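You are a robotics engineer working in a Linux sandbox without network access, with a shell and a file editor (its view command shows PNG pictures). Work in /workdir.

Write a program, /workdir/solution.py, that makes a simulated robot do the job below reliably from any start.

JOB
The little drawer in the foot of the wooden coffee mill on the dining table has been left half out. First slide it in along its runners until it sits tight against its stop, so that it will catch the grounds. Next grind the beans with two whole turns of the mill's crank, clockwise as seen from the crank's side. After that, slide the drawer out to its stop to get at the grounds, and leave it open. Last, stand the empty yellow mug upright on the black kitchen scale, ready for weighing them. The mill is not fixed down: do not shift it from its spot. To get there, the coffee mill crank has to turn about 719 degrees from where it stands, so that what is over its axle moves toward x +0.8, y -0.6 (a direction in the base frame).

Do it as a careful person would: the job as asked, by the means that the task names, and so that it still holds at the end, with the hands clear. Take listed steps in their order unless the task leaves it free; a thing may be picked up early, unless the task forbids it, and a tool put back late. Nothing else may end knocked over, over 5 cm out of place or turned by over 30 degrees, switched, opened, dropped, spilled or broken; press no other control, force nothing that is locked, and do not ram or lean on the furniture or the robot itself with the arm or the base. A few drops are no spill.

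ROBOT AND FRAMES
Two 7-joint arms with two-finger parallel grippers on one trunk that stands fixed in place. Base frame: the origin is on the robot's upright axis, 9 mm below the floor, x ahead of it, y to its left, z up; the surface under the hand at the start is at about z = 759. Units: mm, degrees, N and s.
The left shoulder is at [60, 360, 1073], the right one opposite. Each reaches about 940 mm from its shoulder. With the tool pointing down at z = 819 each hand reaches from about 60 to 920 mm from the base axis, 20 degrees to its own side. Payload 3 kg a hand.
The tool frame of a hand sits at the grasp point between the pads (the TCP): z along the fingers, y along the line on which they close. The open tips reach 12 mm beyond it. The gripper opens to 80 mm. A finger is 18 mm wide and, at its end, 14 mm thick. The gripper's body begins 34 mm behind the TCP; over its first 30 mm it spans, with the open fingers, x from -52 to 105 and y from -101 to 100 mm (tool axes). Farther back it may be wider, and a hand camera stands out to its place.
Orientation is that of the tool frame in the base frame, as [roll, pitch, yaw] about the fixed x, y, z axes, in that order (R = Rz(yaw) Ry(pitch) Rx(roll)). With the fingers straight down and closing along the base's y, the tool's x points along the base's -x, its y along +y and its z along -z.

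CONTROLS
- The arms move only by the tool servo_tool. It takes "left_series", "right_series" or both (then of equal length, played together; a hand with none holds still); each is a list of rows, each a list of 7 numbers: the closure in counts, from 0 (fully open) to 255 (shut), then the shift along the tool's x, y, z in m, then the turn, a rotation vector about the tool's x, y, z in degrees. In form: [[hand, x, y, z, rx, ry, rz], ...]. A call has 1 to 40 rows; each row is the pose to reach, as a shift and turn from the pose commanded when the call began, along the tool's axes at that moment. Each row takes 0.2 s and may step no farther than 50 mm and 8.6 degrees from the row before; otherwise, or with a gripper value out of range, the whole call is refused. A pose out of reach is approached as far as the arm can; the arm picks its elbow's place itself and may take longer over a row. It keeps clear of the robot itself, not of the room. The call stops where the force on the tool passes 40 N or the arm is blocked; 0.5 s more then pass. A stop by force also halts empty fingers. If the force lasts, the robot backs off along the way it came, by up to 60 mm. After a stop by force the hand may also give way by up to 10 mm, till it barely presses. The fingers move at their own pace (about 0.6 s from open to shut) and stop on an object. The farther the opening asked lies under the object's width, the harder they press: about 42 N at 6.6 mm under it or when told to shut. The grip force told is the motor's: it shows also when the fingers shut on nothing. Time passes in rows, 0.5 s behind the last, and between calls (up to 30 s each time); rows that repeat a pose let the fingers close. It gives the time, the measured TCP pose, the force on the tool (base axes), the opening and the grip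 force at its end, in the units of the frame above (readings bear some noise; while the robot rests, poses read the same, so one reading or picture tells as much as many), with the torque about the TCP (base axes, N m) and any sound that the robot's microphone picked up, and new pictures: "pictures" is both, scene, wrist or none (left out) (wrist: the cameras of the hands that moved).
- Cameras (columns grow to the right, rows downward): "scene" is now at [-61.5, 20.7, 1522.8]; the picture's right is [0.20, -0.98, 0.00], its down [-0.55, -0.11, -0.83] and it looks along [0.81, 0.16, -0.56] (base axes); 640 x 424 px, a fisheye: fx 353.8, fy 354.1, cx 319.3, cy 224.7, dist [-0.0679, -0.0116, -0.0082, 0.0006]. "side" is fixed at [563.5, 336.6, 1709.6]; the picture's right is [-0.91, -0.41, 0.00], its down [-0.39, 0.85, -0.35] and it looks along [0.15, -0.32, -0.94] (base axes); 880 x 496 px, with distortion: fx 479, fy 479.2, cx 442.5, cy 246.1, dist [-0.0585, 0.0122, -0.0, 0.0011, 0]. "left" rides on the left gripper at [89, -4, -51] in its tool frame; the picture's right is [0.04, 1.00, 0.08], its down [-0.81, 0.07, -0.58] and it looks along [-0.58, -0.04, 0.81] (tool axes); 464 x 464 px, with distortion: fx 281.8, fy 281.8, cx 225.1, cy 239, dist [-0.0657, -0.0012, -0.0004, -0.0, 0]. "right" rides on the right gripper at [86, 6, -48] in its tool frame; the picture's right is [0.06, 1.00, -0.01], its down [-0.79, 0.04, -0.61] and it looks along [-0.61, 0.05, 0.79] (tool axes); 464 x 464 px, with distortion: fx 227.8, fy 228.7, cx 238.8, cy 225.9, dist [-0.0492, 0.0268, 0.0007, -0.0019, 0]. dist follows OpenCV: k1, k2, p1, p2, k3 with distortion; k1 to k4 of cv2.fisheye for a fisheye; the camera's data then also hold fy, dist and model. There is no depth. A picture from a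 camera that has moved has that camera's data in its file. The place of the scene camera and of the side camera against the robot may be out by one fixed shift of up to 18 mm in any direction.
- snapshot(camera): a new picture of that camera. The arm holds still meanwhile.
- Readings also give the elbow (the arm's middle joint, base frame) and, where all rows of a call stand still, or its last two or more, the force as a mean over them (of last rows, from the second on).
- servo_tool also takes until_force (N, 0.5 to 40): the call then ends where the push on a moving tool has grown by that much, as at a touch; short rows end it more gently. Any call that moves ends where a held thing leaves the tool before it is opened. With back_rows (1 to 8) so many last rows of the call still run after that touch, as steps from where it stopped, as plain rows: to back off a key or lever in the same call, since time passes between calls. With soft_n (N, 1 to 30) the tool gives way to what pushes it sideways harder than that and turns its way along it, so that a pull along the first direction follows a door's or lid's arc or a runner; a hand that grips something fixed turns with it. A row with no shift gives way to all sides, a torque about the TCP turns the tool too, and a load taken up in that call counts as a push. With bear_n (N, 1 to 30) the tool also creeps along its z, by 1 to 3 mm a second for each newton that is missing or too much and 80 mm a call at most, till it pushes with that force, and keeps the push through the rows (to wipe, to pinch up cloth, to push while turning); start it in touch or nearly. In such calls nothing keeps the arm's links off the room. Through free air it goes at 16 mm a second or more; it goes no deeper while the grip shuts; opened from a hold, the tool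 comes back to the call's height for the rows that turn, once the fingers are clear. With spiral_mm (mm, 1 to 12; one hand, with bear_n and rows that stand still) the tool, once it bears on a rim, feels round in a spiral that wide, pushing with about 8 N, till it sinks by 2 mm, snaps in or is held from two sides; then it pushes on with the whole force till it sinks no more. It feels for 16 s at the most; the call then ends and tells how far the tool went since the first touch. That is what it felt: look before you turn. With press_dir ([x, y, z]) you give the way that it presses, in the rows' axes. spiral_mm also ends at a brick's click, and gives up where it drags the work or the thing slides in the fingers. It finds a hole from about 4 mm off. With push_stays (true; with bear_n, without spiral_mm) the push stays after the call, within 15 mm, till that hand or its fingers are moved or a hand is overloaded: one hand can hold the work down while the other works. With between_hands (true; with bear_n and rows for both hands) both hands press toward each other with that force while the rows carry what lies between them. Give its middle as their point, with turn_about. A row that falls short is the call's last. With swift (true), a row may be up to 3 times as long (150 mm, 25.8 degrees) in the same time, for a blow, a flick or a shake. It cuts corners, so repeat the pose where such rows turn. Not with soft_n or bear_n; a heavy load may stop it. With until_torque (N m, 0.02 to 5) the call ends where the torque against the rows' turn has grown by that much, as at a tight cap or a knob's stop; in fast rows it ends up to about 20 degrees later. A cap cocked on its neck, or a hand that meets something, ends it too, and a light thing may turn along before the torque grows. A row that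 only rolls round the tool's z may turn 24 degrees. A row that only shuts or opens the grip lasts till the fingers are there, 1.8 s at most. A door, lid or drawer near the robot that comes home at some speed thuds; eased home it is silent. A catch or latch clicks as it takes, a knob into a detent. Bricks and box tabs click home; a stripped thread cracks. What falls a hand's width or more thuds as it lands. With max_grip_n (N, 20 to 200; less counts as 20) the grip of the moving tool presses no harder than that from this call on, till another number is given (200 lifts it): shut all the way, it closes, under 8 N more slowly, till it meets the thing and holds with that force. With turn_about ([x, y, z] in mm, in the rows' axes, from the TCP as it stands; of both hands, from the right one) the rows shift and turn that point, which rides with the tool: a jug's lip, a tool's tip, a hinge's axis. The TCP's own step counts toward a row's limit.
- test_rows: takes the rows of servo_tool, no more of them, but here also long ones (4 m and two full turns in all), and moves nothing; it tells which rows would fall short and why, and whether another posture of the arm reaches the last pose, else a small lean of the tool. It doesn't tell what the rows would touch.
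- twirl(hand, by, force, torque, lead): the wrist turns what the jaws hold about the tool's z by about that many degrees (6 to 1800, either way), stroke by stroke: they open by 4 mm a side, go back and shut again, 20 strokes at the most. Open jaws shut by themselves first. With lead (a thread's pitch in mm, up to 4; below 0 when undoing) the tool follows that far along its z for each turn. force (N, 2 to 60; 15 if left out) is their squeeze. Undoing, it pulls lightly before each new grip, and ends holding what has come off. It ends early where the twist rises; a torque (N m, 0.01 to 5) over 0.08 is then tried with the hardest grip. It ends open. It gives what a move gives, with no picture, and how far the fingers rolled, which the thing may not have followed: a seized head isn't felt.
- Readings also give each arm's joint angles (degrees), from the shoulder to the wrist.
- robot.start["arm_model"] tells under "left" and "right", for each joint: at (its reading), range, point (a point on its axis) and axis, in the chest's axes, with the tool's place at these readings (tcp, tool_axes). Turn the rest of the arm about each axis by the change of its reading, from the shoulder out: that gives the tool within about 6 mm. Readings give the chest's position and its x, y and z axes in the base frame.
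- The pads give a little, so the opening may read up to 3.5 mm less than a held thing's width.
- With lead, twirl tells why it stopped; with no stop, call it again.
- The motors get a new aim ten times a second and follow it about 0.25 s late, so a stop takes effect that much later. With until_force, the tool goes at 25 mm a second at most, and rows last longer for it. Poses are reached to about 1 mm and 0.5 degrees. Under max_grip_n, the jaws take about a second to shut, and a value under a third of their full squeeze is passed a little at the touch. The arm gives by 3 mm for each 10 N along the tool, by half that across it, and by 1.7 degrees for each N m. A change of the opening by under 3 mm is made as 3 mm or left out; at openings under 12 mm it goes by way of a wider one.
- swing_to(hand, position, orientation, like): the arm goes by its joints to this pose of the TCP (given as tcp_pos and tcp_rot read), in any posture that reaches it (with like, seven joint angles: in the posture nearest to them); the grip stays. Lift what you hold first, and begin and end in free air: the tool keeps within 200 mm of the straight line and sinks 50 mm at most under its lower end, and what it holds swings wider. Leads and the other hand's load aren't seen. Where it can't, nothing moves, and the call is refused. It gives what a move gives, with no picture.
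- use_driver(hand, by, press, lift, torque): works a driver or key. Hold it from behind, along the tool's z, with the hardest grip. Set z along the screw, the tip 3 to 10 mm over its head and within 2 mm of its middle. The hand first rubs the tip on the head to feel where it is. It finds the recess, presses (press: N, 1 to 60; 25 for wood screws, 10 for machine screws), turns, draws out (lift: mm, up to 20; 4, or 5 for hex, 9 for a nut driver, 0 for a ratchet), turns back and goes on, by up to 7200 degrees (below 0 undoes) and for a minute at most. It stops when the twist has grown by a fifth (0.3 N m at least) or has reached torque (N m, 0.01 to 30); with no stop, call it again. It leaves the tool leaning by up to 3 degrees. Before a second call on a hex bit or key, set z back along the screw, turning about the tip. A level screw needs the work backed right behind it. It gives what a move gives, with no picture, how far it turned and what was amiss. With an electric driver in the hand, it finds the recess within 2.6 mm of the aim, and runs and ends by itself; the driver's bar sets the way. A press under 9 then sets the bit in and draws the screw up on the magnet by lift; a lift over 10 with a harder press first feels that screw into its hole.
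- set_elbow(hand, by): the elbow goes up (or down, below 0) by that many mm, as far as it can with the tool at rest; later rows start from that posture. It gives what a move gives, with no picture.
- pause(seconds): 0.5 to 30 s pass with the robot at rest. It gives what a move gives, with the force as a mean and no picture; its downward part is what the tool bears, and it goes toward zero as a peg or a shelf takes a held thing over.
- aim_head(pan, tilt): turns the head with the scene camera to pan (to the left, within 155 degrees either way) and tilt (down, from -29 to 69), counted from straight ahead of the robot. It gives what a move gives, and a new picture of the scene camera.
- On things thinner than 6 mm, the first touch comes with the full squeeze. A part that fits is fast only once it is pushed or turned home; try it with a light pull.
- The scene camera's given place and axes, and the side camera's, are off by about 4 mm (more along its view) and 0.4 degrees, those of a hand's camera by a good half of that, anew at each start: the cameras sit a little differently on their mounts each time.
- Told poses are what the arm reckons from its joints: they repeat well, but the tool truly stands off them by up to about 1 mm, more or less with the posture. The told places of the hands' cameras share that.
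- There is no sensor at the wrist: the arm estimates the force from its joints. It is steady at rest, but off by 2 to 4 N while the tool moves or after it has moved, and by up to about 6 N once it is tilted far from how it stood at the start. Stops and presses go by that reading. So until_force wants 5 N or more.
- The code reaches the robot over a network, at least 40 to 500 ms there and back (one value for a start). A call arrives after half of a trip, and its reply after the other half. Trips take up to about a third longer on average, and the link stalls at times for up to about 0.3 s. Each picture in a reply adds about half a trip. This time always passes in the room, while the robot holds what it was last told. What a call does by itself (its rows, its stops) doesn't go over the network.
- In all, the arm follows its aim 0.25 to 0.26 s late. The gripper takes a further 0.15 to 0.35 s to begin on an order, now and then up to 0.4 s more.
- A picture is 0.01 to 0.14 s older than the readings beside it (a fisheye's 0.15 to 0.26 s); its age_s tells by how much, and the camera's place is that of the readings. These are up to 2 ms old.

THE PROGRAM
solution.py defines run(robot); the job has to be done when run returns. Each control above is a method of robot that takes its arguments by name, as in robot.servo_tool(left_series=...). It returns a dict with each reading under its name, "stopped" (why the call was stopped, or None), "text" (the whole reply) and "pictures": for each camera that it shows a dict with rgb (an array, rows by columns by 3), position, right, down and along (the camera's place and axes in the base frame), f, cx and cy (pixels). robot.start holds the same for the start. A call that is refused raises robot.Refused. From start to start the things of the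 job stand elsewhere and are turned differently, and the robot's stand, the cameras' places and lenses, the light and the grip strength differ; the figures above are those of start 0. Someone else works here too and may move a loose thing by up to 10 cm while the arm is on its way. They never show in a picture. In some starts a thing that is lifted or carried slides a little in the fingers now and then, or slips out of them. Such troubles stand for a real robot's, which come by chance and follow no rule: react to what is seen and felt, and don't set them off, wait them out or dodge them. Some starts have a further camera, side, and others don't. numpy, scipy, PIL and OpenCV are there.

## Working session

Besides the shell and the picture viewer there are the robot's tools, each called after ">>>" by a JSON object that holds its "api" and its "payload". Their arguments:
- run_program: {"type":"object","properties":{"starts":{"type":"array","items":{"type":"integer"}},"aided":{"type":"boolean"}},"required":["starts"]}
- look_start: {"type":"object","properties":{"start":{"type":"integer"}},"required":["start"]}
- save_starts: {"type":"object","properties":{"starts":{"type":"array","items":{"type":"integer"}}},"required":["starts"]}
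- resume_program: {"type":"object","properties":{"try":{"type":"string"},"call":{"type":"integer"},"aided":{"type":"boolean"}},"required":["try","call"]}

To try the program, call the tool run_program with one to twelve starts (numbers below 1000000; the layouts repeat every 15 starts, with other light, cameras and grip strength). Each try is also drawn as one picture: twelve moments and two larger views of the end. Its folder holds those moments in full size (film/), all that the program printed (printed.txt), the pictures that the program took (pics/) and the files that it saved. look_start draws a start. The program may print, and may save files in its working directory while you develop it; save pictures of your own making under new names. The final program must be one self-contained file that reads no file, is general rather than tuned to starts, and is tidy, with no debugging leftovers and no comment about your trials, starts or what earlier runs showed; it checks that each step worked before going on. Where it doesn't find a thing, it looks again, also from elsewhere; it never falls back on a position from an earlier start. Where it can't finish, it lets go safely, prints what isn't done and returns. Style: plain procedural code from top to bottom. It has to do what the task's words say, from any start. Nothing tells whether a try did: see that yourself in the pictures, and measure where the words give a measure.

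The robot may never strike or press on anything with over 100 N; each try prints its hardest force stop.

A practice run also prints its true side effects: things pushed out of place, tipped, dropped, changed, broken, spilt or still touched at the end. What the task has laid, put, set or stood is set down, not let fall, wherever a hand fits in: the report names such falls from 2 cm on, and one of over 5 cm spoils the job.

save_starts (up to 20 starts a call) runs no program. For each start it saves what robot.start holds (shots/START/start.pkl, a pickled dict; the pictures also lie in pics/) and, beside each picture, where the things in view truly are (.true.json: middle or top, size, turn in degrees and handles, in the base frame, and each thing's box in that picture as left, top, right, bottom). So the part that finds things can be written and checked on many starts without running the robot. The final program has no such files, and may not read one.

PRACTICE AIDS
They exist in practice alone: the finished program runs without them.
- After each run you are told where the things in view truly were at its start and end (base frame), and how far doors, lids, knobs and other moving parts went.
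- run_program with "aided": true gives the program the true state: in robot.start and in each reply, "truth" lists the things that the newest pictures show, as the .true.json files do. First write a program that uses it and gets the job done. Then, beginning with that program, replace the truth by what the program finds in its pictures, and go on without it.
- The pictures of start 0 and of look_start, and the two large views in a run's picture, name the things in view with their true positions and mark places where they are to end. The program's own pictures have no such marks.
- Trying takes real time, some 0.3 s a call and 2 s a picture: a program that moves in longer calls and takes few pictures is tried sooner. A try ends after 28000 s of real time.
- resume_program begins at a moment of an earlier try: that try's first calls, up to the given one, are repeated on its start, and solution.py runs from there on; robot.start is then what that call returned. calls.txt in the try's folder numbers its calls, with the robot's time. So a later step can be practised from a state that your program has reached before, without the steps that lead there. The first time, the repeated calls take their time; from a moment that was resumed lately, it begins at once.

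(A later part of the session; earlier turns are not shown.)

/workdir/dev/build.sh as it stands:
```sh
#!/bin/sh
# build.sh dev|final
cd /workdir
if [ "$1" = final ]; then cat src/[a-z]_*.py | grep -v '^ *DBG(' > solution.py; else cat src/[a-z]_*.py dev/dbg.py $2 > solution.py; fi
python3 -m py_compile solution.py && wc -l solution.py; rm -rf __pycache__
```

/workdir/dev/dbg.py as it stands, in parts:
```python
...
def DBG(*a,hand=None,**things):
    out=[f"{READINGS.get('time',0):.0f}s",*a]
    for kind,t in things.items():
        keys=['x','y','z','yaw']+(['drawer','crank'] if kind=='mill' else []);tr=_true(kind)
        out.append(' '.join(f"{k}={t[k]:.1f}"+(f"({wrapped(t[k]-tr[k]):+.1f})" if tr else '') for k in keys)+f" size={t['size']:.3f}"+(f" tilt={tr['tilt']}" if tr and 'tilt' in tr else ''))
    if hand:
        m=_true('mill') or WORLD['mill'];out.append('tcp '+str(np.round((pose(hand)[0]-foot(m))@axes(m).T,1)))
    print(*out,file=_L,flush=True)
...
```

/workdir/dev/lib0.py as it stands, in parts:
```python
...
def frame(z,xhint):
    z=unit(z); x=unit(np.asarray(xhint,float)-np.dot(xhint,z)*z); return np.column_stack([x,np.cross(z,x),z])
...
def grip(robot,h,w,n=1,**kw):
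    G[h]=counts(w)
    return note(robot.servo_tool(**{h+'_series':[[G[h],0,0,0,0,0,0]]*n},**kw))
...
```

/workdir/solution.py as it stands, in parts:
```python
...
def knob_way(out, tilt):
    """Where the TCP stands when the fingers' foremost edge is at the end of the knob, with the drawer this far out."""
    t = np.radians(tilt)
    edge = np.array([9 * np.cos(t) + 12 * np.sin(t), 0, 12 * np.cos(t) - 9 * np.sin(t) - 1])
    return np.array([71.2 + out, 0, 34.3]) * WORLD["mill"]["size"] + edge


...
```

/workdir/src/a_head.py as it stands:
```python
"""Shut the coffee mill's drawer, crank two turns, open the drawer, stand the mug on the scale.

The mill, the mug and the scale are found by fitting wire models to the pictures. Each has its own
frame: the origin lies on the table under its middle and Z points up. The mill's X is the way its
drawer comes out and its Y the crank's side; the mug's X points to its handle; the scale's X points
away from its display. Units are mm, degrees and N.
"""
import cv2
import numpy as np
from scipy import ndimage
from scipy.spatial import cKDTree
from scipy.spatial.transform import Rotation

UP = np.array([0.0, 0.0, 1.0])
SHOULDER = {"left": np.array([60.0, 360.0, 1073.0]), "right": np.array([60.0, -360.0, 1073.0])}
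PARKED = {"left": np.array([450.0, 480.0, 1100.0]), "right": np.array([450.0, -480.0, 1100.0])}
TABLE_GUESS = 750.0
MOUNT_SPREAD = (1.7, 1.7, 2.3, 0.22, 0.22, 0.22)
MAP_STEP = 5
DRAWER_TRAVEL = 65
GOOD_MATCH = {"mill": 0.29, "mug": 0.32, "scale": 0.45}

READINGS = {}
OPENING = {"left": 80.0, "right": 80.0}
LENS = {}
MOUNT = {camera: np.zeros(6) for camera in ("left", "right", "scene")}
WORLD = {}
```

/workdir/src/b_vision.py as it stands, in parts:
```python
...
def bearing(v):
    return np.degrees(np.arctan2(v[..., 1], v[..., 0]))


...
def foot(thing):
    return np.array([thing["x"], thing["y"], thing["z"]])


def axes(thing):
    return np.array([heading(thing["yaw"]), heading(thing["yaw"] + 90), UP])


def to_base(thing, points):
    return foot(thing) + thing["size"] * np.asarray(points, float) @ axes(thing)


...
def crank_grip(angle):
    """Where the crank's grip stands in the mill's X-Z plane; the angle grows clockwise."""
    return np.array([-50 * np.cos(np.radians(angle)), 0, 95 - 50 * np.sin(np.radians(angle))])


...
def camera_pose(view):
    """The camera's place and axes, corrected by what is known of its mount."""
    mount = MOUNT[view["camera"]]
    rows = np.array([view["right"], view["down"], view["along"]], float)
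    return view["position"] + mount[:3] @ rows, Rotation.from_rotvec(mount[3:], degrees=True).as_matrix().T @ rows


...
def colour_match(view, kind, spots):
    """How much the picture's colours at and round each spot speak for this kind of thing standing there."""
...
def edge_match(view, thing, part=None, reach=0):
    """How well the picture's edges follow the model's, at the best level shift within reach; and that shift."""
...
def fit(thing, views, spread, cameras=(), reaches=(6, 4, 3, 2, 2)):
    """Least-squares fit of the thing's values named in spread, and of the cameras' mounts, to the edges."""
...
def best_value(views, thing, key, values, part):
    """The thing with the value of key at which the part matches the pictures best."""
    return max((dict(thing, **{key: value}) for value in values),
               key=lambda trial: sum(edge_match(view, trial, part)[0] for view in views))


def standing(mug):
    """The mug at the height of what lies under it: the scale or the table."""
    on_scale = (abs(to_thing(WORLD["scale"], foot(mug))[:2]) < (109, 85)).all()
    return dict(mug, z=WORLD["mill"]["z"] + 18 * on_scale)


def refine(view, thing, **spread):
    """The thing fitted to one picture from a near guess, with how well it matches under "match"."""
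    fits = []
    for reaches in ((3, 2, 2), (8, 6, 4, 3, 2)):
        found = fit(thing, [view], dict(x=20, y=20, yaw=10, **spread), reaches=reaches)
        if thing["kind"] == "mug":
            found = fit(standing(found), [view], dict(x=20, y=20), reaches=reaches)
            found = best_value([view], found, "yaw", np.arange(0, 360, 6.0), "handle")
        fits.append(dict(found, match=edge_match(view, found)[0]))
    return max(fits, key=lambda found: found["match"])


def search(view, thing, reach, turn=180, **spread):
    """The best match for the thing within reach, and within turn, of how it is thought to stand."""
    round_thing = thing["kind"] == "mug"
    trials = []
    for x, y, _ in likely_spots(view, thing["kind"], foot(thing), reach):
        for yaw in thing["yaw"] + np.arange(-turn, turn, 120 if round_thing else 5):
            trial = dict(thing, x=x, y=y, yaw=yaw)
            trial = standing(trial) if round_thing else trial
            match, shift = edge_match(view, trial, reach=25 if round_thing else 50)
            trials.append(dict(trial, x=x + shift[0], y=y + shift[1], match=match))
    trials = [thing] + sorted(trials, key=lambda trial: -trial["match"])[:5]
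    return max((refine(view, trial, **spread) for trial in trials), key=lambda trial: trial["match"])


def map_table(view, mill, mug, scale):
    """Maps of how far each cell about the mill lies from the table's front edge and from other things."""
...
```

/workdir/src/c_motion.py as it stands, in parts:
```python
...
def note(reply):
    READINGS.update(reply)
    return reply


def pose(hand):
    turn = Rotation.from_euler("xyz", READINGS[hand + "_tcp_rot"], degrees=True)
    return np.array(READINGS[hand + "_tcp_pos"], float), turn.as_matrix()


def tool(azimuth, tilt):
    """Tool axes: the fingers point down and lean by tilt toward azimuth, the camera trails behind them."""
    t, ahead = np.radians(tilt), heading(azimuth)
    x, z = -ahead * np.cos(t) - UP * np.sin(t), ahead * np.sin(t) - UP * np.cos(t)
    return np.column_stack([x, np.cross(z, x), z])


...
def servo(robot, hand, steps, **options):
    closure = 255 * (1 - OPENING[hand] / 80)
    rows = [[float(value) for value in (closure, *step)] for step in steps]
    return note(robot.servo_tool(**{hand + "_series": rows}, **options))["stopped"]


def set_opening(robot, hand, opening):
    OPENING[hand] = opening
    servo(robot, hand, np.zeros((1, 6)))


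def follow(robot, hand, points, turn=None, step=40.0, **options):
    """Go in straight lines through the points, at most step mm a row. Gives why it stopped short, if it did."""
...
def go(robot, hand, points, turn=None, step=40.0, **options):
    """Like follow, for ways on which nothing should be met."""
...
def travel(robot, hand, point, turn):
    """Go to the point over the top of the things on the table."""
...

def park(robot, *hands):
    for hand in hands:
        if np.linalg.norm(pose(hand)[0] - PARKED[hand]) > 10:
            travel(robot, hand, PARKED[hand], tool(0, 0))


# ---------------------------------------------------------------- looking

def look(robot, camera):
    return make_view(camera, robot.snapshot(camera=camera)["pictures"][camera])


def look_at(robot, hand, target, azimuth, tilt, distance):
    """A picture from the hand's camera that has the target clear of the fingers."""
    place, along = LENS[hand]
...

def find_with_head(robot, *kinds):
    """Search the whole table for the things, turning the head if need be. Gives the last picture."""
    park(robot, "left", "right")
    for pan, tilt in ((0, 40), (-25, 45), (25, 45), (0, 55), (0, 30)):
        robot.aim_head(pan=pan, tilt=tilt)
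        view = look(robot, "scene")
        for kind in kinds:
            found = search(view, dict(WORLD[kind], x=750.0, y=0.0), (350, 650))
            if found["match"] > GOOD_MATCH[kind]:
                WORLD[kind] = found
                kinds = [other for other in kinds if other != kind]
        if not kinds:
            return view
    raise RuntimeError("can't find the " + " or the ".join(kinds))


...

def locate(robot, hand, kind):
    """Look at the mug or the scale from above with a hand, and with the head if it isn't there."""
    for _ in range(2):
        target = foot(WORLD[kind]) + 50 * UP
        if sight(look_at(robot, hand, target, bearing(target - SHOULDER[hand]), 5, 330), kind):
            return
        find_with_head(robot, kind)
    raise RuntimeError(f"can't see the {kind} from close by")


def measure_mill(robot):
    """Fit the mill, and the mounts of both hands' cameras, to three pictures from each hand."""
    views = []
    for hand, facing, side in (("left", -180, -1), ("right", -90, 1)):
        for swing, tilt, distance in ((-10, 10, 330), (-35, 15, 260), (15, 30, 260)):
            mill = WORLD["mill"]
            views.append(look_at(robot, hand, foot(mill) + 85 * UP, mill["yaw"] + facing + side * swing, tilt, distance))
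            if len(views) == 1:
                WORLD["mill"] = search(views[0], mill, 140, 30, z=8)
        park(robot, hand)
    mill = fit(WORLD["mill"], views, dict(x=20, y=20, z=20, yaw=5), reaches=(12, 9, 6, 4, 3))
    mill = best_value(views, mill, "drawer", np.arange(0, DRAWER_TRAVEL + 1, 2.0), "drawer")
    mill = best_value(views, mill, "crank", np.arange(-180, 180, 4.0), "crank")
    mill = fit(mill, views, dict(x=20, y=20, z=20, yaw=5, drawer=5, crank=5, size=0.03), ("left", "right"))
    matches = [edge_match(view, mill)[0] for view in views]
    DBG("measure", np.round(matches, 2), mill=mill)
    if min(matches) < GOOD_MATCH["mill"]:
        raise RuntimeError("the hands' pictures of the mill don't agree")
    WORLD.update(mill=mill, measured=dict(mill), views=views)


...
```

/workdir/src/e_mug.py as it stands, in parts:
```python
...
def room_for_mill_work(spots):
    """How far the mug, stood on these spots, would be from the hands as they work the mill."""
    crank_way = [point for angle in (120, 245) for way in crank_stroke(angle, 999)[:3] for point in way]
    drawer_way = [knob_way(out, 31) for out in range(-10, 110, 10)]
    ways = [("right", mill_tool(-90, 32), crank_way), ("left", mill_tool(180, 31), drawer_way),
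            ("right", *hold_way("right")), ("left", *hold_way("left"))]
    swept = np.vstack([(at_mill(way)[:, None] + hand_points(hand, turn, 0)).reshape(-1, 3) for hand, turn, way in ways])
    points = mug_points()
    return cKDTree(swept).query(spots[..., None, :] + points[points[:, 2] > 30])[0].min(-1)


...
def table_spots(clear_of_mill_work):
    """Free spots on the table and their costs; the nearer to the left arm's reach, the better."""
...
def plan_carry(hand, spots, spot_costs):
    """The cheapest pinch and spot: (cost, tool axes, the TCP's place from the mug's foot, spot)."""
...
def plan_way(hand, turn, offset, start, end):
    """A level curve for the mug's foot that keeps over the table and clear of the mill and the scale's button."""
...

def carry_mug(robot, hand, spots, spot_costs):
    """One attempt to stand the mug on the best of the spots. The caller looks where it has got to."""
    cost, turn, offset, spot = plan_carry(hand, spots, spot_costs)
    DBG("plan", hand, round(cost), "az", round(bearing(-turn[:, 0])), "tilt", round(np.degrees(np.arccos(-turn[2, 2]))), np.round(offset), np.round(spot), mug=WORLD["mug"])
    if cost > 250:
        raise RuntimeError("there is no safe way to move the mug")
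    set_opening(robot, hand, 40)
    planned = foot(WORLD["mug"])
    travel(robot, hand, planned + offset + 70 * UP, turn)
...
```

```bash
cd /workdir; python3 - <<'E'
s=open('src/b_vision.py').read()
a=s.index('def refine(');b=s.index('def search(')
s=s[:a]+'''def refine(view, thing, **spread):
    """The thing fitted to one picture from a near guess, with how well it matches under "match"."""
    fits = []
    for reaches in ((3, 2, 2), (8, 6, 4, 3, 2)):
        found = fit(thing, [view], dict(x=20, y=20, yaw=10, **spread), reaches=reaches)
        right_colour = True
        if thing["kind"] == "mug":
            found = fit(standing(found), [view], dict(x=20, y=20, **spread), reaches=reaches)
            found = best_value([view], found, "yaw", np.arange(0, 360, 6.0), "handle")
            right_colour = colour_match(view, "mug", foot(found))[0] > 0.4
        fits.append(dict(found, match=edge_match(view, found)[0] * right_colour))
    return max(fits, key=lambda found: found["match"])


'''+s[b:]
open('src/b_vision.py','w').write(s)

s=open('src/a_head.py').read()
s=s.replace('GOOD_MATCH = {"mill": 0.29, "mug": 0.32, "scale": 0.45}','FAIR_MATCH = {"mill": 0.27, "mug": 0.27, "scale": 0.42}\nSURE_MATCH = {"mill": 0.42, "mug": 0.5, "scale": 0.62}')
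s=s.replace("LENS = {}\n","LENS = {}\nPARKED_POSTURE = {}\n")
open('src/a_head.py','w').write(s)

s=open('src/c_motion.py').read()
a=s.index('def park(');b=s.index('# ---------------------------------------------------------------- looking')
s=s[:a]+'''def park(robot, *hands):
    """Take the hands off to the sides, with the elbows out of the head's view."""
    for hand in hands:
        if np.linalg.norm(pose(hand)[0] - PARKED[hand]) > 10:
            travel(robot, hand, PARKED[hand], tool(0, 0))
        joints = [float(angle) for angle in READINGS[hand + "_joint angles"]]
        first = PARKED_POSTURE.setdefault(hand, joints)
        if abs(np.subtract(joints, first)).max() > 20:
            with contextlib.suppress(robot.Refused):
                note(robot.swing_to(hand=hand, position=PARKED[hand].tolist(), orientation=[180, 0, 180], like=first))
            DBG("swung", hand, np.round(joints), np.round(READINGS[hand + "_joint angles"]), np.round(first))


'''+s[b:]
a=s.index('def find_with_head(')
s=s[:a]+'''def find_with_head(robot, kind, view=None, turn=180, **spread):
    """Search all within the arms' reach for the thing, turning the head if need be."""
    park(robot, "left", "right")
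    for pan, tilt in (HEAD_AHEAD, (-25, 45), (25, 45), (0, 55), (0, 28)):
        if (pan, tilt) != HEAD_AHEAD:
            robot.aim_head(pan=pan, tilt=tilt)
            view = look(robot, "scene")
            robot.aim_head(pan=HEAD_AHEAD[0], tilt=HEAD_AHEAD[1])
        found = search(view or look(robot, "scene"), dict(WORLD[kind], x=700.0, y=0.0), (320, 650), turn, **spread)
        DBG("head", kind, pan, round(found["match"], 2), **{kind: found})
        if found["match"] > FAIR_MATCH[kind]:
            WORLD[kind] = found
            return
    raise RuntimeError(f"can't find the {kind}")


def sight(view, kind, **spread):
    """The thing as the picture shows it, near where it was last seen; None if it isn't there."""
    found = refine(view, WORLD[kind], **spread)
    if found["match"] < SURE_MATCH[kind]:
        found = search(view, WORLD[kind], 140, 45, **spread)
    DBG("sight", kind, view["camera"], round(found["match"], 2), **{kind: found})
    return found if found["match"] > FAIR_MATCH[kind] else None


def shift_of(found):
    """How far a thing just seen stands from where it was known to be."""
    return np.linalg.norm((foot(found) - foot(WORLD[found["kind"]]))[:2]) if found else np.inf


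def locate(robot, hand, kind):
    """Look at the mug or the scale from above with a hand, and with the head if it isn't there."""
    for swing in (0, 25, -25):
        target = foot(WORLD[kind]) + 50 * UP
        view = look_at(robot, hand, target, bearing(target - SHOULDER[hand]) + swing, 5, 330)
        found = sight(view, kind, size=0.01)
        if found and found["match"] > FAIR_MATCH[kind] + 0.1:
            WORLD[kind] = found
            return
        find_with_head(robot, kind)
        if np.linalg.norm(foot(WORLD[kind]) - SHOULDER[hand]) > 900:
            hand = nearer_hand(kind)
    raise RuntimeError(f"can't see the {kind} from close by")


def nearer_hand(kind):
    return min(SHOULDER, key=lambda hand: np.linalg.norm(foot(WORLD[kind]) - SHOULDER[hand]))


def measure_mill(robot):
    """Fit the mill, and the mounts of both hands' cameras, to three pictures from each hand."""
    views = []
    for hand, facing, side in (("right", -90, 1), ("left", -180, -1)):
        for swing, tilt, distance in ((-10, 10, 330), (-35, 15, 260), (15, 30, 260)):
            mill = WORLD["mill"]
            views.append(look_at(robot, hand, foot(mill) + 85 * UP, mill["yaw"] + facing + side * swing, tilt, distance))
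            if len(views) == 1:
                WORLD["mill"] = search(views[0], mill, 140, 30, z=8)
        park(robot, hand)
    mill = fit(WORLD["mill"], views, dict(x=20, y=20, z=20, yaw=5), reaches=(16, 12, 9, 6, 4, 3))
    mill = best_value(views, mill, "drawer", np.arange(0, DRAWER_TRAVEL + 1, 2.0), "drawer")
    mill = best_value(views, mill, "crank", mill["crank"] + np.arange(-180, 180, 4.0), "crank")
    mill = fit(mill, views, dict(x=20, y=20, z=20, yaw=5, drawer=5, crank=5, size=0.03), ("left", "right"))
    matches = [edge_match(view, mill)[0] for view in views]
    DBG("measure", np.round(matches, 2), mill=mill)
    if min(matches) < FAIR_MATCH["mill"] + 0.05:
        raise RuntimeError("the hands' pictures of the mill don't agree")
    WORLD.update(mill=mill, measurement=(dict(mill), views))


def survey(robot):
    """Find everything, measure the mill and the table's height, and map the free table."""
    for mount in MOUNT.values():
        mount[:] = 0
    robot.aim_head(pan=HEAD_AHEAD[0], tilt=HEAD_AHEAD[1])
    find_with_head(robot, "mill", turn=45, z=5)
    measure_mill(robot)
    view = look(robot, "scene")
    seen = sight(view, "mill", z=8)
    if shift_of(seen) > 50:
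        raise RuntimeError("the head and the hands see the mill in different places")
    MOUNT["scene"][:3] = camera_pose(view)[1] @ (foot(WORLD["mill"]) - foot(seen))
    for kind in ("scale", "mug"):
        WORLD[kind]["z"] = WORLD["mill"]["z"]
        find_with_head(robot, kind, view)
    WORLD["table"] = map_table(view, WORLD["mill"], WORLD["mug"], WORLD["scale"])
'''
open('src/c_motion.py','w').write(s)
s=open('src/a_head.py').read()
s=s.replace("TABLE_GUESS =","HEAD_AHEAD = (0, 40)\nTABLE_GUESS =").replace("import cv2","import contextlib\n\nimport cv2")
open('src/a_head.py','w').write(s)
E
cat > src/d_mill.py <<'E'


# ---------------------------------------------------------------- the hands' ways at the mill

def mill_tool(facing, tilt):
    """Tool axes for a hand that faces this way in the mill's frame."""
    return tool(WORLD["mill"]["yaw"] + facing, tilt)


def at_mill(points):
    """Points of a hand's way, from the mill's frame (in true mm) into the base frame."""
    return foot(WORLD["mill"]) + np.asarray(points, float) @ axes(WORLD["mill"])


def hold_way(hand):
    """Tool axes and way by which shut fingers come down on a corner of the mill's top, beside the funnel."""
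    way = np.array([44, -38, 125.7]) * WORLD["mill"]["size"] + [[75, -27, 100], [16, -6, 27], [0, 0, 22]]
    return (mill_tool(160, 40), way) if hand == "left" else (mill_tool(-70, 40), way[:, [1, 0, 2]])


def at_knob(out):
    """Where the TCP stands when the fingers' foremost edge is at the end of the knob, with the drawer this far out."""
    return np.array([71.2 + out, 0, 34.3]) * WORLD["mill"]["size"] + [13.8, 0, 5]


def pushing(angle, gap=0):
    """Where the TCP stands when the shut fingertips, coming from behind, are this gap short of the crank's grip."""
    size = WORLD["mill"]["size"]
    sideways, downward, apart = np.sin(np.radians(angle)), max(np.cos(np.radians(angle)), 0), 8.5 * size + gap
    return (crank_grip(angle) + [0, 85, 0]) * size + [-apart * sideways - 14 * np.tanh(sideways / 0.3), 0,
                                                      apart * downward + 4 + 11 * np.tanh(downward / 0.3)]


def lifting(angle, gap=0):
    """Where the TCP stands when the crank's grip lies this gap over the floor of the hollow between the shut fingers."""
    return (crank_grip(angle) + [0, 86, 0]) * WORLD["mill"]["size"] - (20 + gap) * UP


def crank_stroke(angle, goal):
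    """The next stroke from this angle: the hand's way in, round and out, and the angle at which it ends.

    The grip doesn't spin on its pin, so it is never clamped: the fingers push it down and round,
    and lift it through the rising part of the turn, where they can't get behind it.
    """
    phase = (angle - 115) % 360 + 115
    place, end = (lifting, 255) if phase < 240 else (pushing, 490)
    end = min(angle + end - phase, goal)
    clear = np.array([0, 27, 0])
    return ([place(angle, 6) + clear, place(angle, 6)],
            [place(a) for a in np.linspace(angle, end, int((end - angle) / 5) + 2)],
            [place(end, 5), place(end, 5) + clear], end)
E
cat > src/f_steps.py <<'E'


# ---------------------------------------------------------------- the steps of the job

def see_mill(view):
    """Follow the mill's small shifts in a hand's picture; a large one calls for a new survey."""
    found = sight(view, "mill")
    if shift_of(found) > 15:
        raise RuntimeError("the mill isn't where it stood")
    WORLD["mill"] = found


def read_part(view, part, values):
    """The place of the drawer or the angle of the crank."""
    before = WORLD["mill"]
    WORLD["mill"] = best_value([view], before, part, values, part)
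    try:
        see_mill(view)
    except RuntimeError:
        WORLD["mill"] = before
        raise
    mill = best_value([view], WORLD["mill"], part, values, part)
    WORLD["mill"] = fit(mill, [view], {"x": 3, "y": 3, "yaw": 3, part: 5}, reaches=(3, 2, 2))
    DBG("read " + part, round(edge_match(view, WORLD["mill"], part)[0], 2), mill=WORLD["mill"])
    return WORLD["mill"][part]


def read_drawer(robot):
    view = look_at(robot, "left", at_mill([55, 0, 75]), WORLD["mill"]["yaw"] + 150, 20, 280)
    return read_part(view, "drawer", np.arange(-2, DRAWER_TRAVEL + 3, 1.0))


def read_crank(robot):
    view = look_at(robot, "right", at_mill([0, 60, 85]), WORLD["mill"]["yaw"] - 90, 30, 230)
    return read_part(view, "crank", WORLD["mill"]["crank"] + np.arange(-180, 180, 3.0))


def level_by_touch(top):
    """Fit the mill and the cameras' mounts again, now that the height of the mill's top has been felt."""
    mill, views = WORLD.pop("measurement")
    for _ in range(3):
        mill = fit(dict(mill, z=top - 125.7 * mill["size"]), views,
                   dict(x=5, y=5, yaw=2, size=0.03), ("left", "right"), reaches=(4, 3, 2))
    WORLD["mill"].update(z=mill["z"], size=mill["size"])
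    WORLD["scale"]["z"] = mill["z"]
    WORLD["mug"] = standing(WORLD["mug"])
    DBG("levelled", mill=mill)


def hold_mill(robot, hand):
    """Press the mill down on the table with this hand until let_go_of_mill."""
    set_opening(robot, hand, 0)
    turn, way = hold_way(hand)
    travel(robot, hand, at_mill(way[0]), turn)
    see_mill(look(robot, hand))
    go(robot, hand, at_mill(way[1:]), turn, step=12)
    WORLD["holder"] = hand
    servo(robot, hand, np.zeros((10, 6)), bear_n=25, push_stays=True, press_dir=(-UP @ turn).tolist())
    DBG("hold", hand, np.round(READINGS[hand + "_ft_force"]), hand=hand)
    top = pose(hand)[0][2] - 15.4
    if abs(top - to_base(WORLD["mill"], 125.7 * UP)[2]) > 9 or READINGS[hand + "_ft_force"][2] < 10:
        raise RuntimeError("the holding hand doesn't bear on the mill")
    if "measurement" in WORLD:
        level_by_touch(top)


def let_go_of_mill(robot):
    hand = WORLD.pop("holder")
    turn, way = hold_way(hand)
    follow(robot, hand, [pose(hand)[0] + 12 * UP], step=4)
    go(robot, hand, at_mill(way[1::-1]), turn, step=15)
    park(robot, hand)


def clear_the_way(robot):
    """Stand the mug aside if it is where the hands have to work the mill."""
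    park(robot, "left", "right")
    if shift_of(sight(look(robot, "scene"), "mug")) < 15 and room_for_mill_work(foot(WORLD["mug"])) > 25:
        return
    for _ in range(6):
        hand = locate(robot, "mug")
        DBG("room", round(room_for_mill_work(foot(WORLD["mug"]))))
        if room_for_mill_work(foot(WORLD["mug"])) > 25:
            park(robot, hand)
            return
        carry_mug(robot, hand, *table_spots(clear_of_mill_work=True))
    raise RuntimeError("the mug stays in the hands' way")


def shut_drawer(robot):
    clear_the_way(robot)
    hold_mill(robot, "right")
    set_opening(robot, "left", 0)
    out = read_drawer(robot)
    for force in (8, 15, 22, 30):
        turn = mill_tool(180, 30)
        travel(robot, "left", at_mill(at_knob(out + 14)), turn)
        follow(robot, "left", at_mill([at_knob(8)]), turn, step=5, until_force=force + 8)
        stopped = follow(robot, "left", at_mill([at_knob(-4 - force / 4)]), turn, step=1, until_force=force)
        DBG("pushed", stopped and stopped[:18], np.round(READINGS["left_ft_force"]), hand="left")
        go(robot, "left", [pose("left")[0] + 20 * axes(WORLD["mill"])[0]], step=10)
        out = read_drawer(robot)
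        if out < (2.5 if stopped else 1):
            let_go_of_mill(robot)
            return
    raise RuntimeError("the drawer doesn't go in")


def watch_mug(robot):
    """Make sure with the head that nobody has put the mug where the cranking hand is going."""
    if shift_of(sight(look(robot, "scene"), "mug")) > 15:
        park(robot, "right")
        if shift_of(sight(look(robot, "scene"), "mug")) > 15:
            raise RuntimeError("the mug has been moved")


def grind(robot):
    clear_the_way(robot)
    hold_mill(robot, "left")
    set_opening(robot, "right", 0)
    angle = read_crank(robot)
    goal = WORLD.setdefault("crank_goal", angle + 723)
    for _ in range(12):
        if angle > goal - 3:
            let_go_of_mill(robot)
            return
        watch_mug(robot)
        way_in, way_round, way_out, end = crank_stroke(angle, goal)
        turn = mill_tool(-90, 32)
        travel(robot, "right", at_mill(way_in[0]), turn)
        WORLD["mill"]["crank"] = (angle + end) / 2  # the next reading is counted within half a turn of this
        stopped = (follow(robot, "right", at_mill(way_in), turn, step=6, until_force=15)
                   or follow(robot, "right", at_mill(way_round), turn, step=7, until_force=30))
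        DBG("stroke", end, stopped, np.round(READINGS["right_ft_force"]), hand="right")
        go(robot, "right", [pose("right")[0] + 30 * axes(WORLD["mill"])[1]] if stopped else at_mill(way_out), step=8)
        angle = read_crank(robot)
    raise RuntimeError("the crank doesn't get round")


def open_drawer(robot):
    clear_the_way(robot)
    hold_mill(robot, "right")
    set_opening(robot, "left", 30)
    out = read_drawer(robot)
    for force in (8, 15, 22, 30):
        turn, bite = mill_tool(180, 31), np.clip(10 + out, 10, 16)  # the hand's body must keep off the mill
        travel(robot, "left", at_mill(at_knob(out + 12)), turn)
        follow(robot, "left", at_mill([at_knob(out - bite)]), turn, step=4, until_force=10)
        set_opening(robot, "left", 0)
        DBG("gripped", READINGS["left_width"], np.round(READINGS["left_ft_force"]), hand="left")
        stopped = None
        if READINGS["left_width"] > 4:
            here, outward = pose("left")[0], axes(WORLD["mill"])[0] * WORLD["mill"]["size"]
            to_go = DRAWER_TRAVEL - out
            follow(robot, "left", [here + outward * max(to_go - 8, 0)], step=5, until_force=force + 8)
            stopped = follow(robot, "left", [here + outward * (to_go + 6 + force / 4)], step=1, until_force=force)
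            DBG("pulled", stopped and stopped[:18], READINGS["left_width"], np.round(READINGS["left_ft_force"]), hand="left")
        felt_stop = stopped and READINGS["left_width"] > 4
        set_opening(robot, "left", 30)
        go(robot, "left", [pose("left")[0] - 40 * turn[:, 2]], step=10)
        out = read_drawer(robot)
        if out > DRAWER_TRAVEL - (3 if felt_stop else 1):
            let_go_of_mill(robot)
            return
    raise RuntimeError("the drawer doesn't come out")


def mug_onto_scale(robot):
    for _ in range(10):
        locate(robot, "mug")
        if np.linalg.norm(foot(WORLD["mug"]) - to_base(WORLD["scale"], PAN)) < 25:
            return
        if plan_carry("left", to_base(WORLD["scale"], [PAN]), 0)[0] < 50 or nearer_hand("mug") == "left":
            locate(robot, "scale")
            carry_mug(robot, "left", to_base(WORLD["scale"], [PAN]), 0)
        else:
            carry_mug(robot, "right", *table_spots(clear_of_mill_work=False))
    raise RuntimeError("the mug doesn't get onto the scale")


def leave_drawer_open(robot):
    park(robot, "right")
    if read_drawer(robot) < DRAWER_TRAVEL - 4:
        open_drawer(robot)
        mug_onto_scale(robot)


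def withdraw(robot):
    """Let go of everything and take the hands clear, the one that steadies the mill last."""
    for hand in sorted(SHOULDER, key=lambda hand: hand == WORLD.get("holder")):
        try:
            point, turn = pose(hand)
            if hand == WORLD.get("holder"):
                let_go_of_mill(robot)
            elif point[2] < WORLD["mill"]["z"] + 150:
                if READINGS[hand + "_width"] > 2:
                    set_opening(robot, hand, 30)
                follow(robot, hand, [point - 50 * turn[:, 2]], step=5, until_force=15)
            park(robot, hand)
        except (RuntimeError, robot.Refused) as trouble:
            print(f"The {hand} hand isn't clear: {trouble}")
E
cat > src/z_run.py <<'E'


def run(robot):
    note(robot.start)
    for hand in SHOULDER:
        picture, (point, turn) = robot.start["pictures"][hand], pose(hand)
        LENS[hand] = (picture["position"] - point) @ turn, picture["along"] @ turn
    for kind in ("mill", "mug", "scale"):
        WORLD[kind] = dict(kind=kind, x=0.0, y=0.0, z=TABLE_GUESS, yaw=0.0, size=1.0)
    WORLD["mill"].update(yaw=135.0, drawer=DRAWER_TRAVEL / 2, crank=0.0)  # drawer and crank both face the robot

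    steps = [("shut the drawer", shut_drawer), ("turn the crank twice", grind), ("open the drawer", open_drawer),
             ("stand the mug on the scale", mug_onto_scale), ("check that the drawer is open", leave_drawer_open)]
    for _ in range(6):
        try:
            survey(robot)
            while steps:
                steps[0][1](robot)
                print("Done:", steps.pop(0)[0])
        except (RuntimeError, robot.Refused) as trouble:
            print("Trouble:", trouble)
            DBG("TROUBLE", trouble)
        withdraw(robot)
        if not steps:
            return
    print("Not done:", ", ".join(name for name, _ in steps))
E
python3 - <<'E'
s=open('/workdir/src/c_motion.py').read()
a=s.index('def locate(');b=s.index('def measure_mill(')
s=s[:a]+'''def nearer_hand(kind):
    return min(SHOULDER, key=lambda hand: np.linalg.norm(foot(WORLD[kind]) - SHOULDER[hand]))


def locate(robot, kind):
    """Look at the mug or the scale from above, and with the head if it isn't there. Gives the hand that saw it."""
    for swing in (0, 25, -25):
        hand, target = nearer_hand(kind), foot(WORLD[kind]) + 50 * UP
        park(robot, OTHER[hand])
        found = sight(look_at(robot, hand, target, bearing(target - SHOULDER[hand]) + swing, 5, 330), kind, size=0.01)
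        if found and found["match"] > FAIR_MATCH[kind] + 0.1:
            WORLD[kind] = found
            return hand
        find_with_head(robot, kind)
    raise RuntimeError(f"can't see the {kind} from close by")


'''+s[b:]
open('/workdir/src/c_motion.py','w').write(s)
s=open('/workdir/src/a_head.py').read()
s=s.replace("SHOULDER =",'OTHER = {"left": "right", "right": "left"}\nSHOULDER =').replace("FAIR_MATCH =","PAN = (18, 0, 18)\nFAIR_MATCH =")
open('/workdir/src/a_head.py','w').write(s)
s=open('/workdir/src/e_mug.py').read()
s=s.replace("knob_way(out, 31)","at_knob(out)")
a=s.index('def carry_mug(')
s=s[:a]+'''def pick_mug(robot, hand, turn, offset):
    """Pinch the mug's wall, unless it has been moved since it was last seen. Tells whether it is held."""
    set_opening(robot, hand, 40)
    travel(robot, hand, foot(WORLD["mug"]) + offset + 70 * UP, turn)
    found = sight(look(robot, hand), "mug")
    if shift_of(found) > 12:
        WORLD["mug"] = found or WORLD["mug"]
        return False
    WORLD["mug"].update(x=found["x"], y=found["y"])
    go(robot, hand, [foot(found) + offset + 42 * UP], turn, step=15)
    if follow(robot, hand, [foot(found) + offset], turn, step=5, until_force=9):
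        return False
    set_opening(robot, hand, 0)
    DBG("pinched", READINGS[hand + "_width"], READINGS[hand + "_gripper_force"], np.round(READINGS[hand + "_ft_force"]))
    return 1.5 < READINGS[hand + "_width"] < 9


def set_mug_down(robot, hand, offset):
    """Lower the mug until it is felt to stand."""
    WORLD["mug"] = standing(dict(WORLD["mug"], **dict(zip("xyz", pose(hand)[0] - offset))))
    down = foot(WORLD["mug"]) + offset
    for force in (8, 12):
        if READINGS[hand + "_width"] > 1.5 and pose(hand)[0][2] > down[2] + 8:
            stopped = follow(robot, hand, [down - 6 * UP], step=1.5, until_force=force)
            DBG("down", stopped and stopped[:18], np.round(pose(hand)[0] - down, 1))


def carry_mug(robot, hand, spots, spot_costs):
    """One attempt to stand the mug on the best of the spots. The caller looks where it has got to."""
    cost, turn, offset, spot = plan_carry(hand, spots, spot_costs)
    level = max(WORLD["mug"]["z"], spot[2]) + 18
    end = np.append(spot[:2], level)
    room = plan_way(hand, turn, offset, np.append(foot(WORLD["mug"])[:2], level), end)[1]
    DBG("plan", hand, round(cost), "az", round(bearing(-turn[:, 0])), "tilt", round(np.degrees(np.arccos(-turn[2, 2]))), np.round(offset), np.round(spot), round(room))
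    if cost > 250:
        raise RuntimeError("there is no safe way to move the mug")
    park(robot, OTHER[hand])
    if pick_mug(robot, hand, turn, offset):
        way = plan_way(hand, turn, offset, np.append(foot(WORLD["mug"])[:2], level), end)[0] + offset
        stopped = follow(robot, hand, way[:1], turn, step=8) or follow(robot, hand, way[1:], turn, step=20)
        DBG("carried", stopped, READINGS[hand + "_width"])
        if not stopped and spot[2] > WORLD["mill"]["z"] + 9:
            scale = sight(look(robot, "scene"), "scale")
            if scale and shift_of(scale) > 15:
                WORLD["scale"] = scale
                follow(robot, hand, [np.append(to_base(scale, PAN)[:2], level) + offset], turn, step=14)
        set_mug_down(robot, hand, offset)
    set_opening(robot, hand, 40)
    go(robot, hand, [pose(hand)[0] + 50 * UP], step=12)
'''
open('/workdir/src/e_mug.py','w').write(s)
E
dev/build.sh dev
```

```text
1041 solution.py
```

>>> {"api": "run_program", "payload": {"starts": [9,2,3,5,6,8], "aided": true}}

```text
start 9: the program ran to its end; ended at 385 s after 207 calls; force stops 0; side effects: none; picture: runs/013_start9/film.png
truly, at the start (base frame, mm): coffee mill drawer middle [807.0, -63.0, 768.0], slid to 27.1 (shut 0.0, open 65.0); coffee mill crank middle [796.0, -162.0, 834.0], turned to 1.4 degrees (shut 0.0, open 360.0); mug middle [719.0, -338.0, 786.0], turned 66.0 degrees; kitchen scale pan top [833.0, 209.0, 758.0], turned -78.0 degrees; kitchen scale tare button middle [743.0, 134.0, 759.0], slid to -0.0 (shut 0.0, open 2.0); coffee mill middle [829.0, -91.0, 826.0], turned -142.0 degrees; kitchen scale middle [816.0, 206.0, 749.0], turned -78.0 degrees; chess bishop middle [825.0, -536.0, 782.0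], turned -134.0 degrees; chess knight middle [856.0, -504.0, 779.0], turned -134.0 degrees; chess king middle [794.0, -569.0, 789.0], turned -134.0 degrees; chess rook middle [887.0, -471.0, 776.0], turned -134.0 degrees; chess queen middle [763.0, -601.0, 786.0], turned -134.0 degrees; chess bishop middle [732.0, -634.0, 782.0], turned -134.0 degrees; spray bottle trigger middle [1019.0, 333.0, 965.0], turned to -0.0 degrees (shut 0.0, open 20.0); chess pawn middle [889.0, -535.0, 773.0], turned 136.0 degrees; chess pawn middle [858.0, -567.0, 773.0], turned 136.0 degrees
truly, at the end (base frame, mm): coffee mill drawer middle [783.0, -34.0, 768.0], slid to 65.0 (shut 0.0, open 65.0); coffee mill crank middle [796.0, -162.0, 832.0], turned to 725.0 degrees (shut 0.0, open 360.0); mug middle [837.0, 224.0, 804.0], turned 66.0 degrees; kitchen scale pan top [833.0, 209.0, 758.0], turned -78.0 degrees
truly, parts that move: coffee mill drawer slides from 0 (shut) to 65 (open) mm: 27.1 at the start, 0 to 65 on the way, 65 at the end; coffee mill crank turns from 0 (shut) to 360 (open) degrees: 1.4 at the start, 1.4 to 725 on the way, 725 at the end; kitchen scale tare button slides from 0 (shut) to 2 (open) mm: -0 at the start, -0 to -0 on the way, -0 at the end; spray bottle trigger turns from 0 (shut) to 20 (open) degrees: -0 at the start, -0 to -0 on the way, -0 at the end
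Done: shut the drawer
Done: turn the crank twice
Done: open the drawer
Done: stand the mug on the scale
Done: check that the drawer is open

start 2: the program ran to its end; ended at 396 s after 217 calls; force stops 0; side effects: none; picture: runs/013_start2/film.png
truly, at the start (base frame, mm): coffee mill drawer middle [738.0, -89.0, 776.0], slid to 28.2 (shut 0.0, open 65.0); coffee mill crank middle [730.0, -189.0, 843.0], turned to 1.4 degrees (shut 0.0, open 360.0); mug middle [688.0, -366.0, 794.0], turned -123.0 degrees; kitchen scale pan top [765.0, 174.0, 766.0], turned -95.0 degrees; kitchen scale tare button middle [656.0, 128.0, 767.0], slid to -0.0 (shut 0.0, open 2.0); kitchen scale middle [747.0, 175.0, 757.0], turned -95.0 degrees; spray bottle middle [870.0, 360.0, 883.0], turned 170.0 degrees; coffee mill middle [762.0, -118.0, 834.0], turned -141.0 degrees; chess rook middle [662.0, -619.0, 784.0], turned -166.0 degrees; chess knight middle [706.0, -609.0, 787.0], turned -166.0 degrees; chess bishop middle [750.0, -598.0, 790.0], turned -166.0 degrees
truly, at the end (base frame, mm): coffee mill drawer middle [716.0, -61.0, 776.0], slid to 65.0 (shut 0.0, open 65.0); coffee mill crank middle [730.0, -188.0, 839.0], turned to 727.5 degrees (shut 0.0, open 360.0); mug middle [752.0, 163.0, 812.0], turned -127.0 degrees; kitchen scale pan top [765.0, 174.0, 766.0], turned -95.0 degrees; chess rook middle [662.0, -619.0, 784.0], turned -166.0 degrees; chess knight middle [706.0, -609.0, 787.0], turned -166.0 degrees; chess pawn middle [673.0, -663.0, 781.0], turned 104.0 degrees
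truly, parts that move: coffee mill drawer slides from 0 (shut) to 65 (open) mm: 28.2 at the start, -0 to 65 on the way, 65 at the end; coffee mill crank turns from 0 (shut) to 360 (open) degrees: 1.4 at the start, 1.4 to 727.5 on the way, 727.5 at the end; kitchen scale tare button slides from 0 (shut) to 2 (open) mm: -0 at the start, -0 to -0 on the way, -0 at the end; spray bottle trigger turns from 0 (shut) to 20 (open) degrees: -0 at the start, -0 to -0 on the way, -0 at the end
Done: shut the drawer
Done: turn the crank twice
Done: open the drawer
Done: stand the mug on the scale
Done: check that the drawer is open

start 3: the program ran to its end; ended at 523 s after 256 calls; force stops 2, the hardest at 40 N; side effects: none; picture: runs/013_start3/film.png
truly, at the start (base frame, mm): coffee mill drawer middle [774.0, 34.0, 774.0], slid to 34.2 (shut 0.0, open 65.0); coffee mill crank middle [781.0, -69.0, 840.0], turned to 1.4 degrees (shut 0.0, open 360.0); mug middle [698.0, -197.0, 792.0], turned 112.0 degrees; kitchen scale pan top [771.0, 297.0, 764.0], turned -84.0 degrees; kitchen scale tare button middle [673.0, 232.0, 765.0], slid to -0.0 (shut 0.0, open 2.0); kitchen scale middle [753.0, 295.0, 755.0], turned -84.0 degrees; coffee mill middle [804.0, 5.0, 832.0], turned -134.0 degrees
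truly, at the end (base frame, mm): coffee mill drawer middle [752.0, 56.0, 774.0], slid to 65.0 (shut 0.0, open 65.0); coffee mill crank middle [781.0, -69.0, 838.0], turned to 724.4 degrees (shut 0.0, open 360.0); mug middle [763.0, 313.0, 810.0], turned 102.0 degrees; kitchen scale pan top [771.0, 297.0, 764.0], turned -84.0 degrees
truly, parts that move: coffee mill drawer slides from 0 (shut) to 65 (open) mm: 34.2 at the start, -0 to 65 on the way, 65 at the end; coffee mill crank turns from 0 (shut) to 360 (open) degrees: 1.4 at the start, 1.4 to 724.4 on the way, 724.4 at the end; kitchen scale tare button slides from 0 (shut) to 2 (open) mm: -0 at the start, -0 to -0 on the way, -0 at the end; spray bottle trigger turns from 0 (shut) to 20 (open) degrees: -0 at the start, -0 to -0 on the way, -0 at the end
Done: shut the drawer
Trouble: the holding hand doesn't bear on the mill
Done: turn the crank twice
Trouble: the holding hand doesn't bear on the mill
Done: open the drawer
Done: stand the mug on the scale
Done: check that the drawer is open

start 5: the program ran to its end; ended at 385 s after 189 calls; force stops 0; side effects: none; picture: runs/013_start5/film.png
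truly, at the start (base frame, mm): coffee mill drawer middle [802.0, 78.0, 781.0], slid to 34.1 (shut 0.0, open 65.0); coffee mill crank middle [811.0, -25.0, 847.0], turned to 1.4 degrees (shut 0.0, open 360.0); mug middle [701.0, -263.0, 799.0], turned 105.0 degrees; kitchen scale pan top [785.0, 345.0, 771.0], turned -97.0 degrees; kitchen scale tare button middle [675.0, 303.0, 772.0], slid to -0.0 (shut 0.0, open 2.0); kitchen scale middle [768.0, 347.0, 762.0], turned -97.0 degrees; coffee mill middle [833.0, 49.0, 839.0], turned -133.0 degrees; chess king middle [838.0, -425.0, 802.0], turned -126.0 degrees; chess queen middle [811.0, -462.0, 799.0], turned -126.0 degrees; chess bishop middle [785.0, -498.0, 795.0], turned -126.0 degrees; chess bishop middle [865.0, -389.0, 795.0], turned -126.0 degrees; chess knight middle [758.0, -534.0, 792.0], turned -126.0 degrees; chess knight middle [891.0, -353.0, 792.0], turned -126.0 degrees
truly, at the end (base frame, mm): coffee mill drawer middle [780.0, 99.0, 781.0], slid to 65.0 (shut 0.0, open 65.0); coffee mill crank middle [811.0, -26.0, 845.0], turned to 725.6 degrees (shut 0.0, open 360.0); mug middle [786.0, 352.0, 817.0], turned 96.0 degrees; kitchen scale pan top [785.0, 345.0, 771.0], turned -97.0 degrees; chess rook middle [731.0, -570.0, 789.0], turned -126.0 degrees; chess knight middle [758.0, -534.0, 792.0], turned -126.0 degrees
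truly, parts that move: coffee mill drawer slides from 0 (shut) to 65 (open) mm: 34.1 at the start, -0 to 65 on the way, 65 at the end; coffee mill crank turns from 0 (shut) to 360 (open) degrees: 1.4 at the start, 1.4 to 725.6 on the way, 725.6 at the end; kitchen scale tare button slides from 0 (shut) to 2 (open) mm: -0 at the start, -0 to -0 on the way, -0 at the end; spray bottle trigger turns from 0 (shut) to 20 (open) degrees: -0 at the start, -0 to -0 on the way, -0 at the end
Done: shut the drawer
Done: turn the crank twice
Done: open the drawer
Done: stand the mug on the scale
Done: check that the drawer is open

start 6: the program ran to its end; ended at 466 s after 221 calls; force stops 0; side effects: none; picture: runs/013_start6/film.png
truly, at the start (base frame, mm): coffee mill drawer middle [804.0, -18.0, 771.0], slid to 30.0 (shut 0.0, open 65.0); coffee mill crank middle [800.0, -118.0, 837.0], turned to 1.4 degrees (shut 0.0, open 360.0); mug middle [634.0, -196.0, 789.0], turned 110.0 degrees; kitchen scale pan top [807.0, 249.0, 761.0], turned -110.0 degrees; kitchen scale tare button middle [690.0, 234.0, 762.0], slid to -0.0 (shut 0.0, open 2.0); kitchen scale middle [790.0, 256.0, 752.0], turned -110.0 degrees; spray bottle trigger middle [945.0, 381.0, 968.0], turned to -0.0 degrees (shut 0.0, open 20.0); spray bottle middle [939.0, 417.0, 878.0], turned 99.0 degrees
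truly, at the end (base frame, mm): coffee mill drawer middle [781.0, 9.0, 771.0], slid to 65.0 (shut 0.0, open 65.0); coffee mill crank middle [800.0, -118.0, 832.0], turned to 729.1 degrees (shut 0.0, open 360.0); mug middle [798.0, 262.0, 807.0], turned 111.0 degrees; kitchen scale pan top [807.0, 249.0, 761.0], turned -110.0 degrees; chess rook middle [696.0, -570.0, 779.0], turned -168.0 degrees; chess pawn middle [706.0, -614.0, 776.0], turned 102.0 degrees; chess knight middle [740.0, -560.0, 782.0], turned -168.0 degrees
truly, parts that move: coffee mill drawer slides from 0 (shut) to 65 (open) mm: 30 at the start, -0 to 65 on the way, 65 at the end; coffee mill crank turns from 0 (shut) to 360 (open) degrees: 1.4 at the start, 1.4 to 729.1 on the way, 729.1 at the end; kitchen scale tare button slides from 0 (shut) to 2 (open) mm: -0 at the start, -0 to -0 on the way, -0 at the end; spray bottle trigger turns from 0 (shut) to 20 (open) degrees: -0 at the start, -0 to -0 on the way, -0 at the end
Done: shut the drawer
Done: turn the crank twice
Done: open the drawer
Done: stand the mug on the scale
Done: check that the drawer is open

start 8: the program ran to its end; ended at 494 s after 220 calls; force stops 1, the hardest at 40 N; side effects: none; picture: runs/013_start8/film.png
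truly, at the start (base frame, mm): coffee mill drawer middle [739.0, 66.0, 771.0], slid to 25.8 (shut 0.0, open 65.0); coffee mill crank middle [740.0, -32.0, 838.0], turned to 1.4 degrees (shut 0.0, open 360.0); mug middle [825.0, -145.0, 789.0], turned 42.0 degrees; kitchen scale pan top [727.0, 350.0, 761.0], turned -105.0 degrees; kitchen scale tare button middle [612.0, 325.0, 762.0], slid to -0.0 (shut 0.0, open 2.0); coffee mill middle [764.0, 42.0, 829.0], turned -134.0 degrees; kitchen scale middle [710.0, 355.0, 752.0], turned -105.0 degrees; chess king middle [792.0, -400.0, 792.0], turned -138.0 degrees; chess bishop middle [826.0, -370.0, 785.0], turned -138.0 degrees; chess queen middle [759.0, -430.0, 789.0], turned -138.0 degrees; chess knight middle [859.0, -340.0, 782.0], turned -138.0 degrees; chess bishop middle [725.0, -460.0, 785.0], turned -138.0 degrees; chess rook middle [892.0, -310.0, 779.0], turned -138.0 degrees; chess knight middle [692.0, -490.0, 782.0], turned -138.0 degrees; chess pawn middle [822.0, -433.0, 776.0], turned 132.0 degrees; chess pawn middle [856.0, -403.0, 776.0], turned 132.0 degrees
truly, at the end (base frame, mm): coffee mill drawer middle [711.0, 94.0, 771.0], slid to 65.0 (shut 0.0, open 65.0); coffee mill crank middle [740.0, -32.0, 836.0], turned to 723.7 degrees (shut 0.0, open 360.0); mug middle [735.0, 364.0, 807.0], turned 45.0 degrees; kitchen scale pan top [727.0, 350.0, 761.0], turned -105.0 degrees; chess rook middle [658.0, -521.0, 779.0], turned -138.0 degrees; chess knight middle [692.0, -490.0, 782.0], turned -138.0 degrees; kitchen scale tare button middle [612.0, 325.0, 762.0], slid to -0.0 (shut 0.0, open 2.0); chess pawn middle [689.0, -554.0, 776.0], turned 132.0 degrees; chess bishop middle [725.0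, -460.0, 785.0], turned -138.0 degrees; chess pawn middle [722.0, -524.0, 776.0], turned 132.0 degrees; chess queen middle [759.0, -430.0, 789.0], turned -138.0 degrees; chess pawn middle [755.0, -494.0, 776.0], turned 132.0 degrees; kitchen scale middle [710.0, 355.0, 752.0], turned -105.0 degrees
truly, parts that move: coffee mill drawer slides from 0 (shut) to 65 (open) mm: 25.8 at the start, -0 to 65 on the way, 65 at the end; coffee mill crank turns from 0 (shut) to 360 (open) degrees: 1.4 at the start, 1.4 to 723.7 on the way, 723.7 at the end; kitchen scale tare button slides from 0 (shut) to 2 (open) mm: -0 at the start, -0 to -0 on the way, -0 at the end; spray bottle trigger turns from 0 (shut) to 20 (open) degrees: -0 at the start, -0 to -0 on the way, -0 at the end
Done: shut the drawer
Done: turn the crank twice
Trouble: the holding hand doesn't bear on the mill
Done: open the drawer
Done: stand the mug on the scale
Done: check that the drawer is open
```

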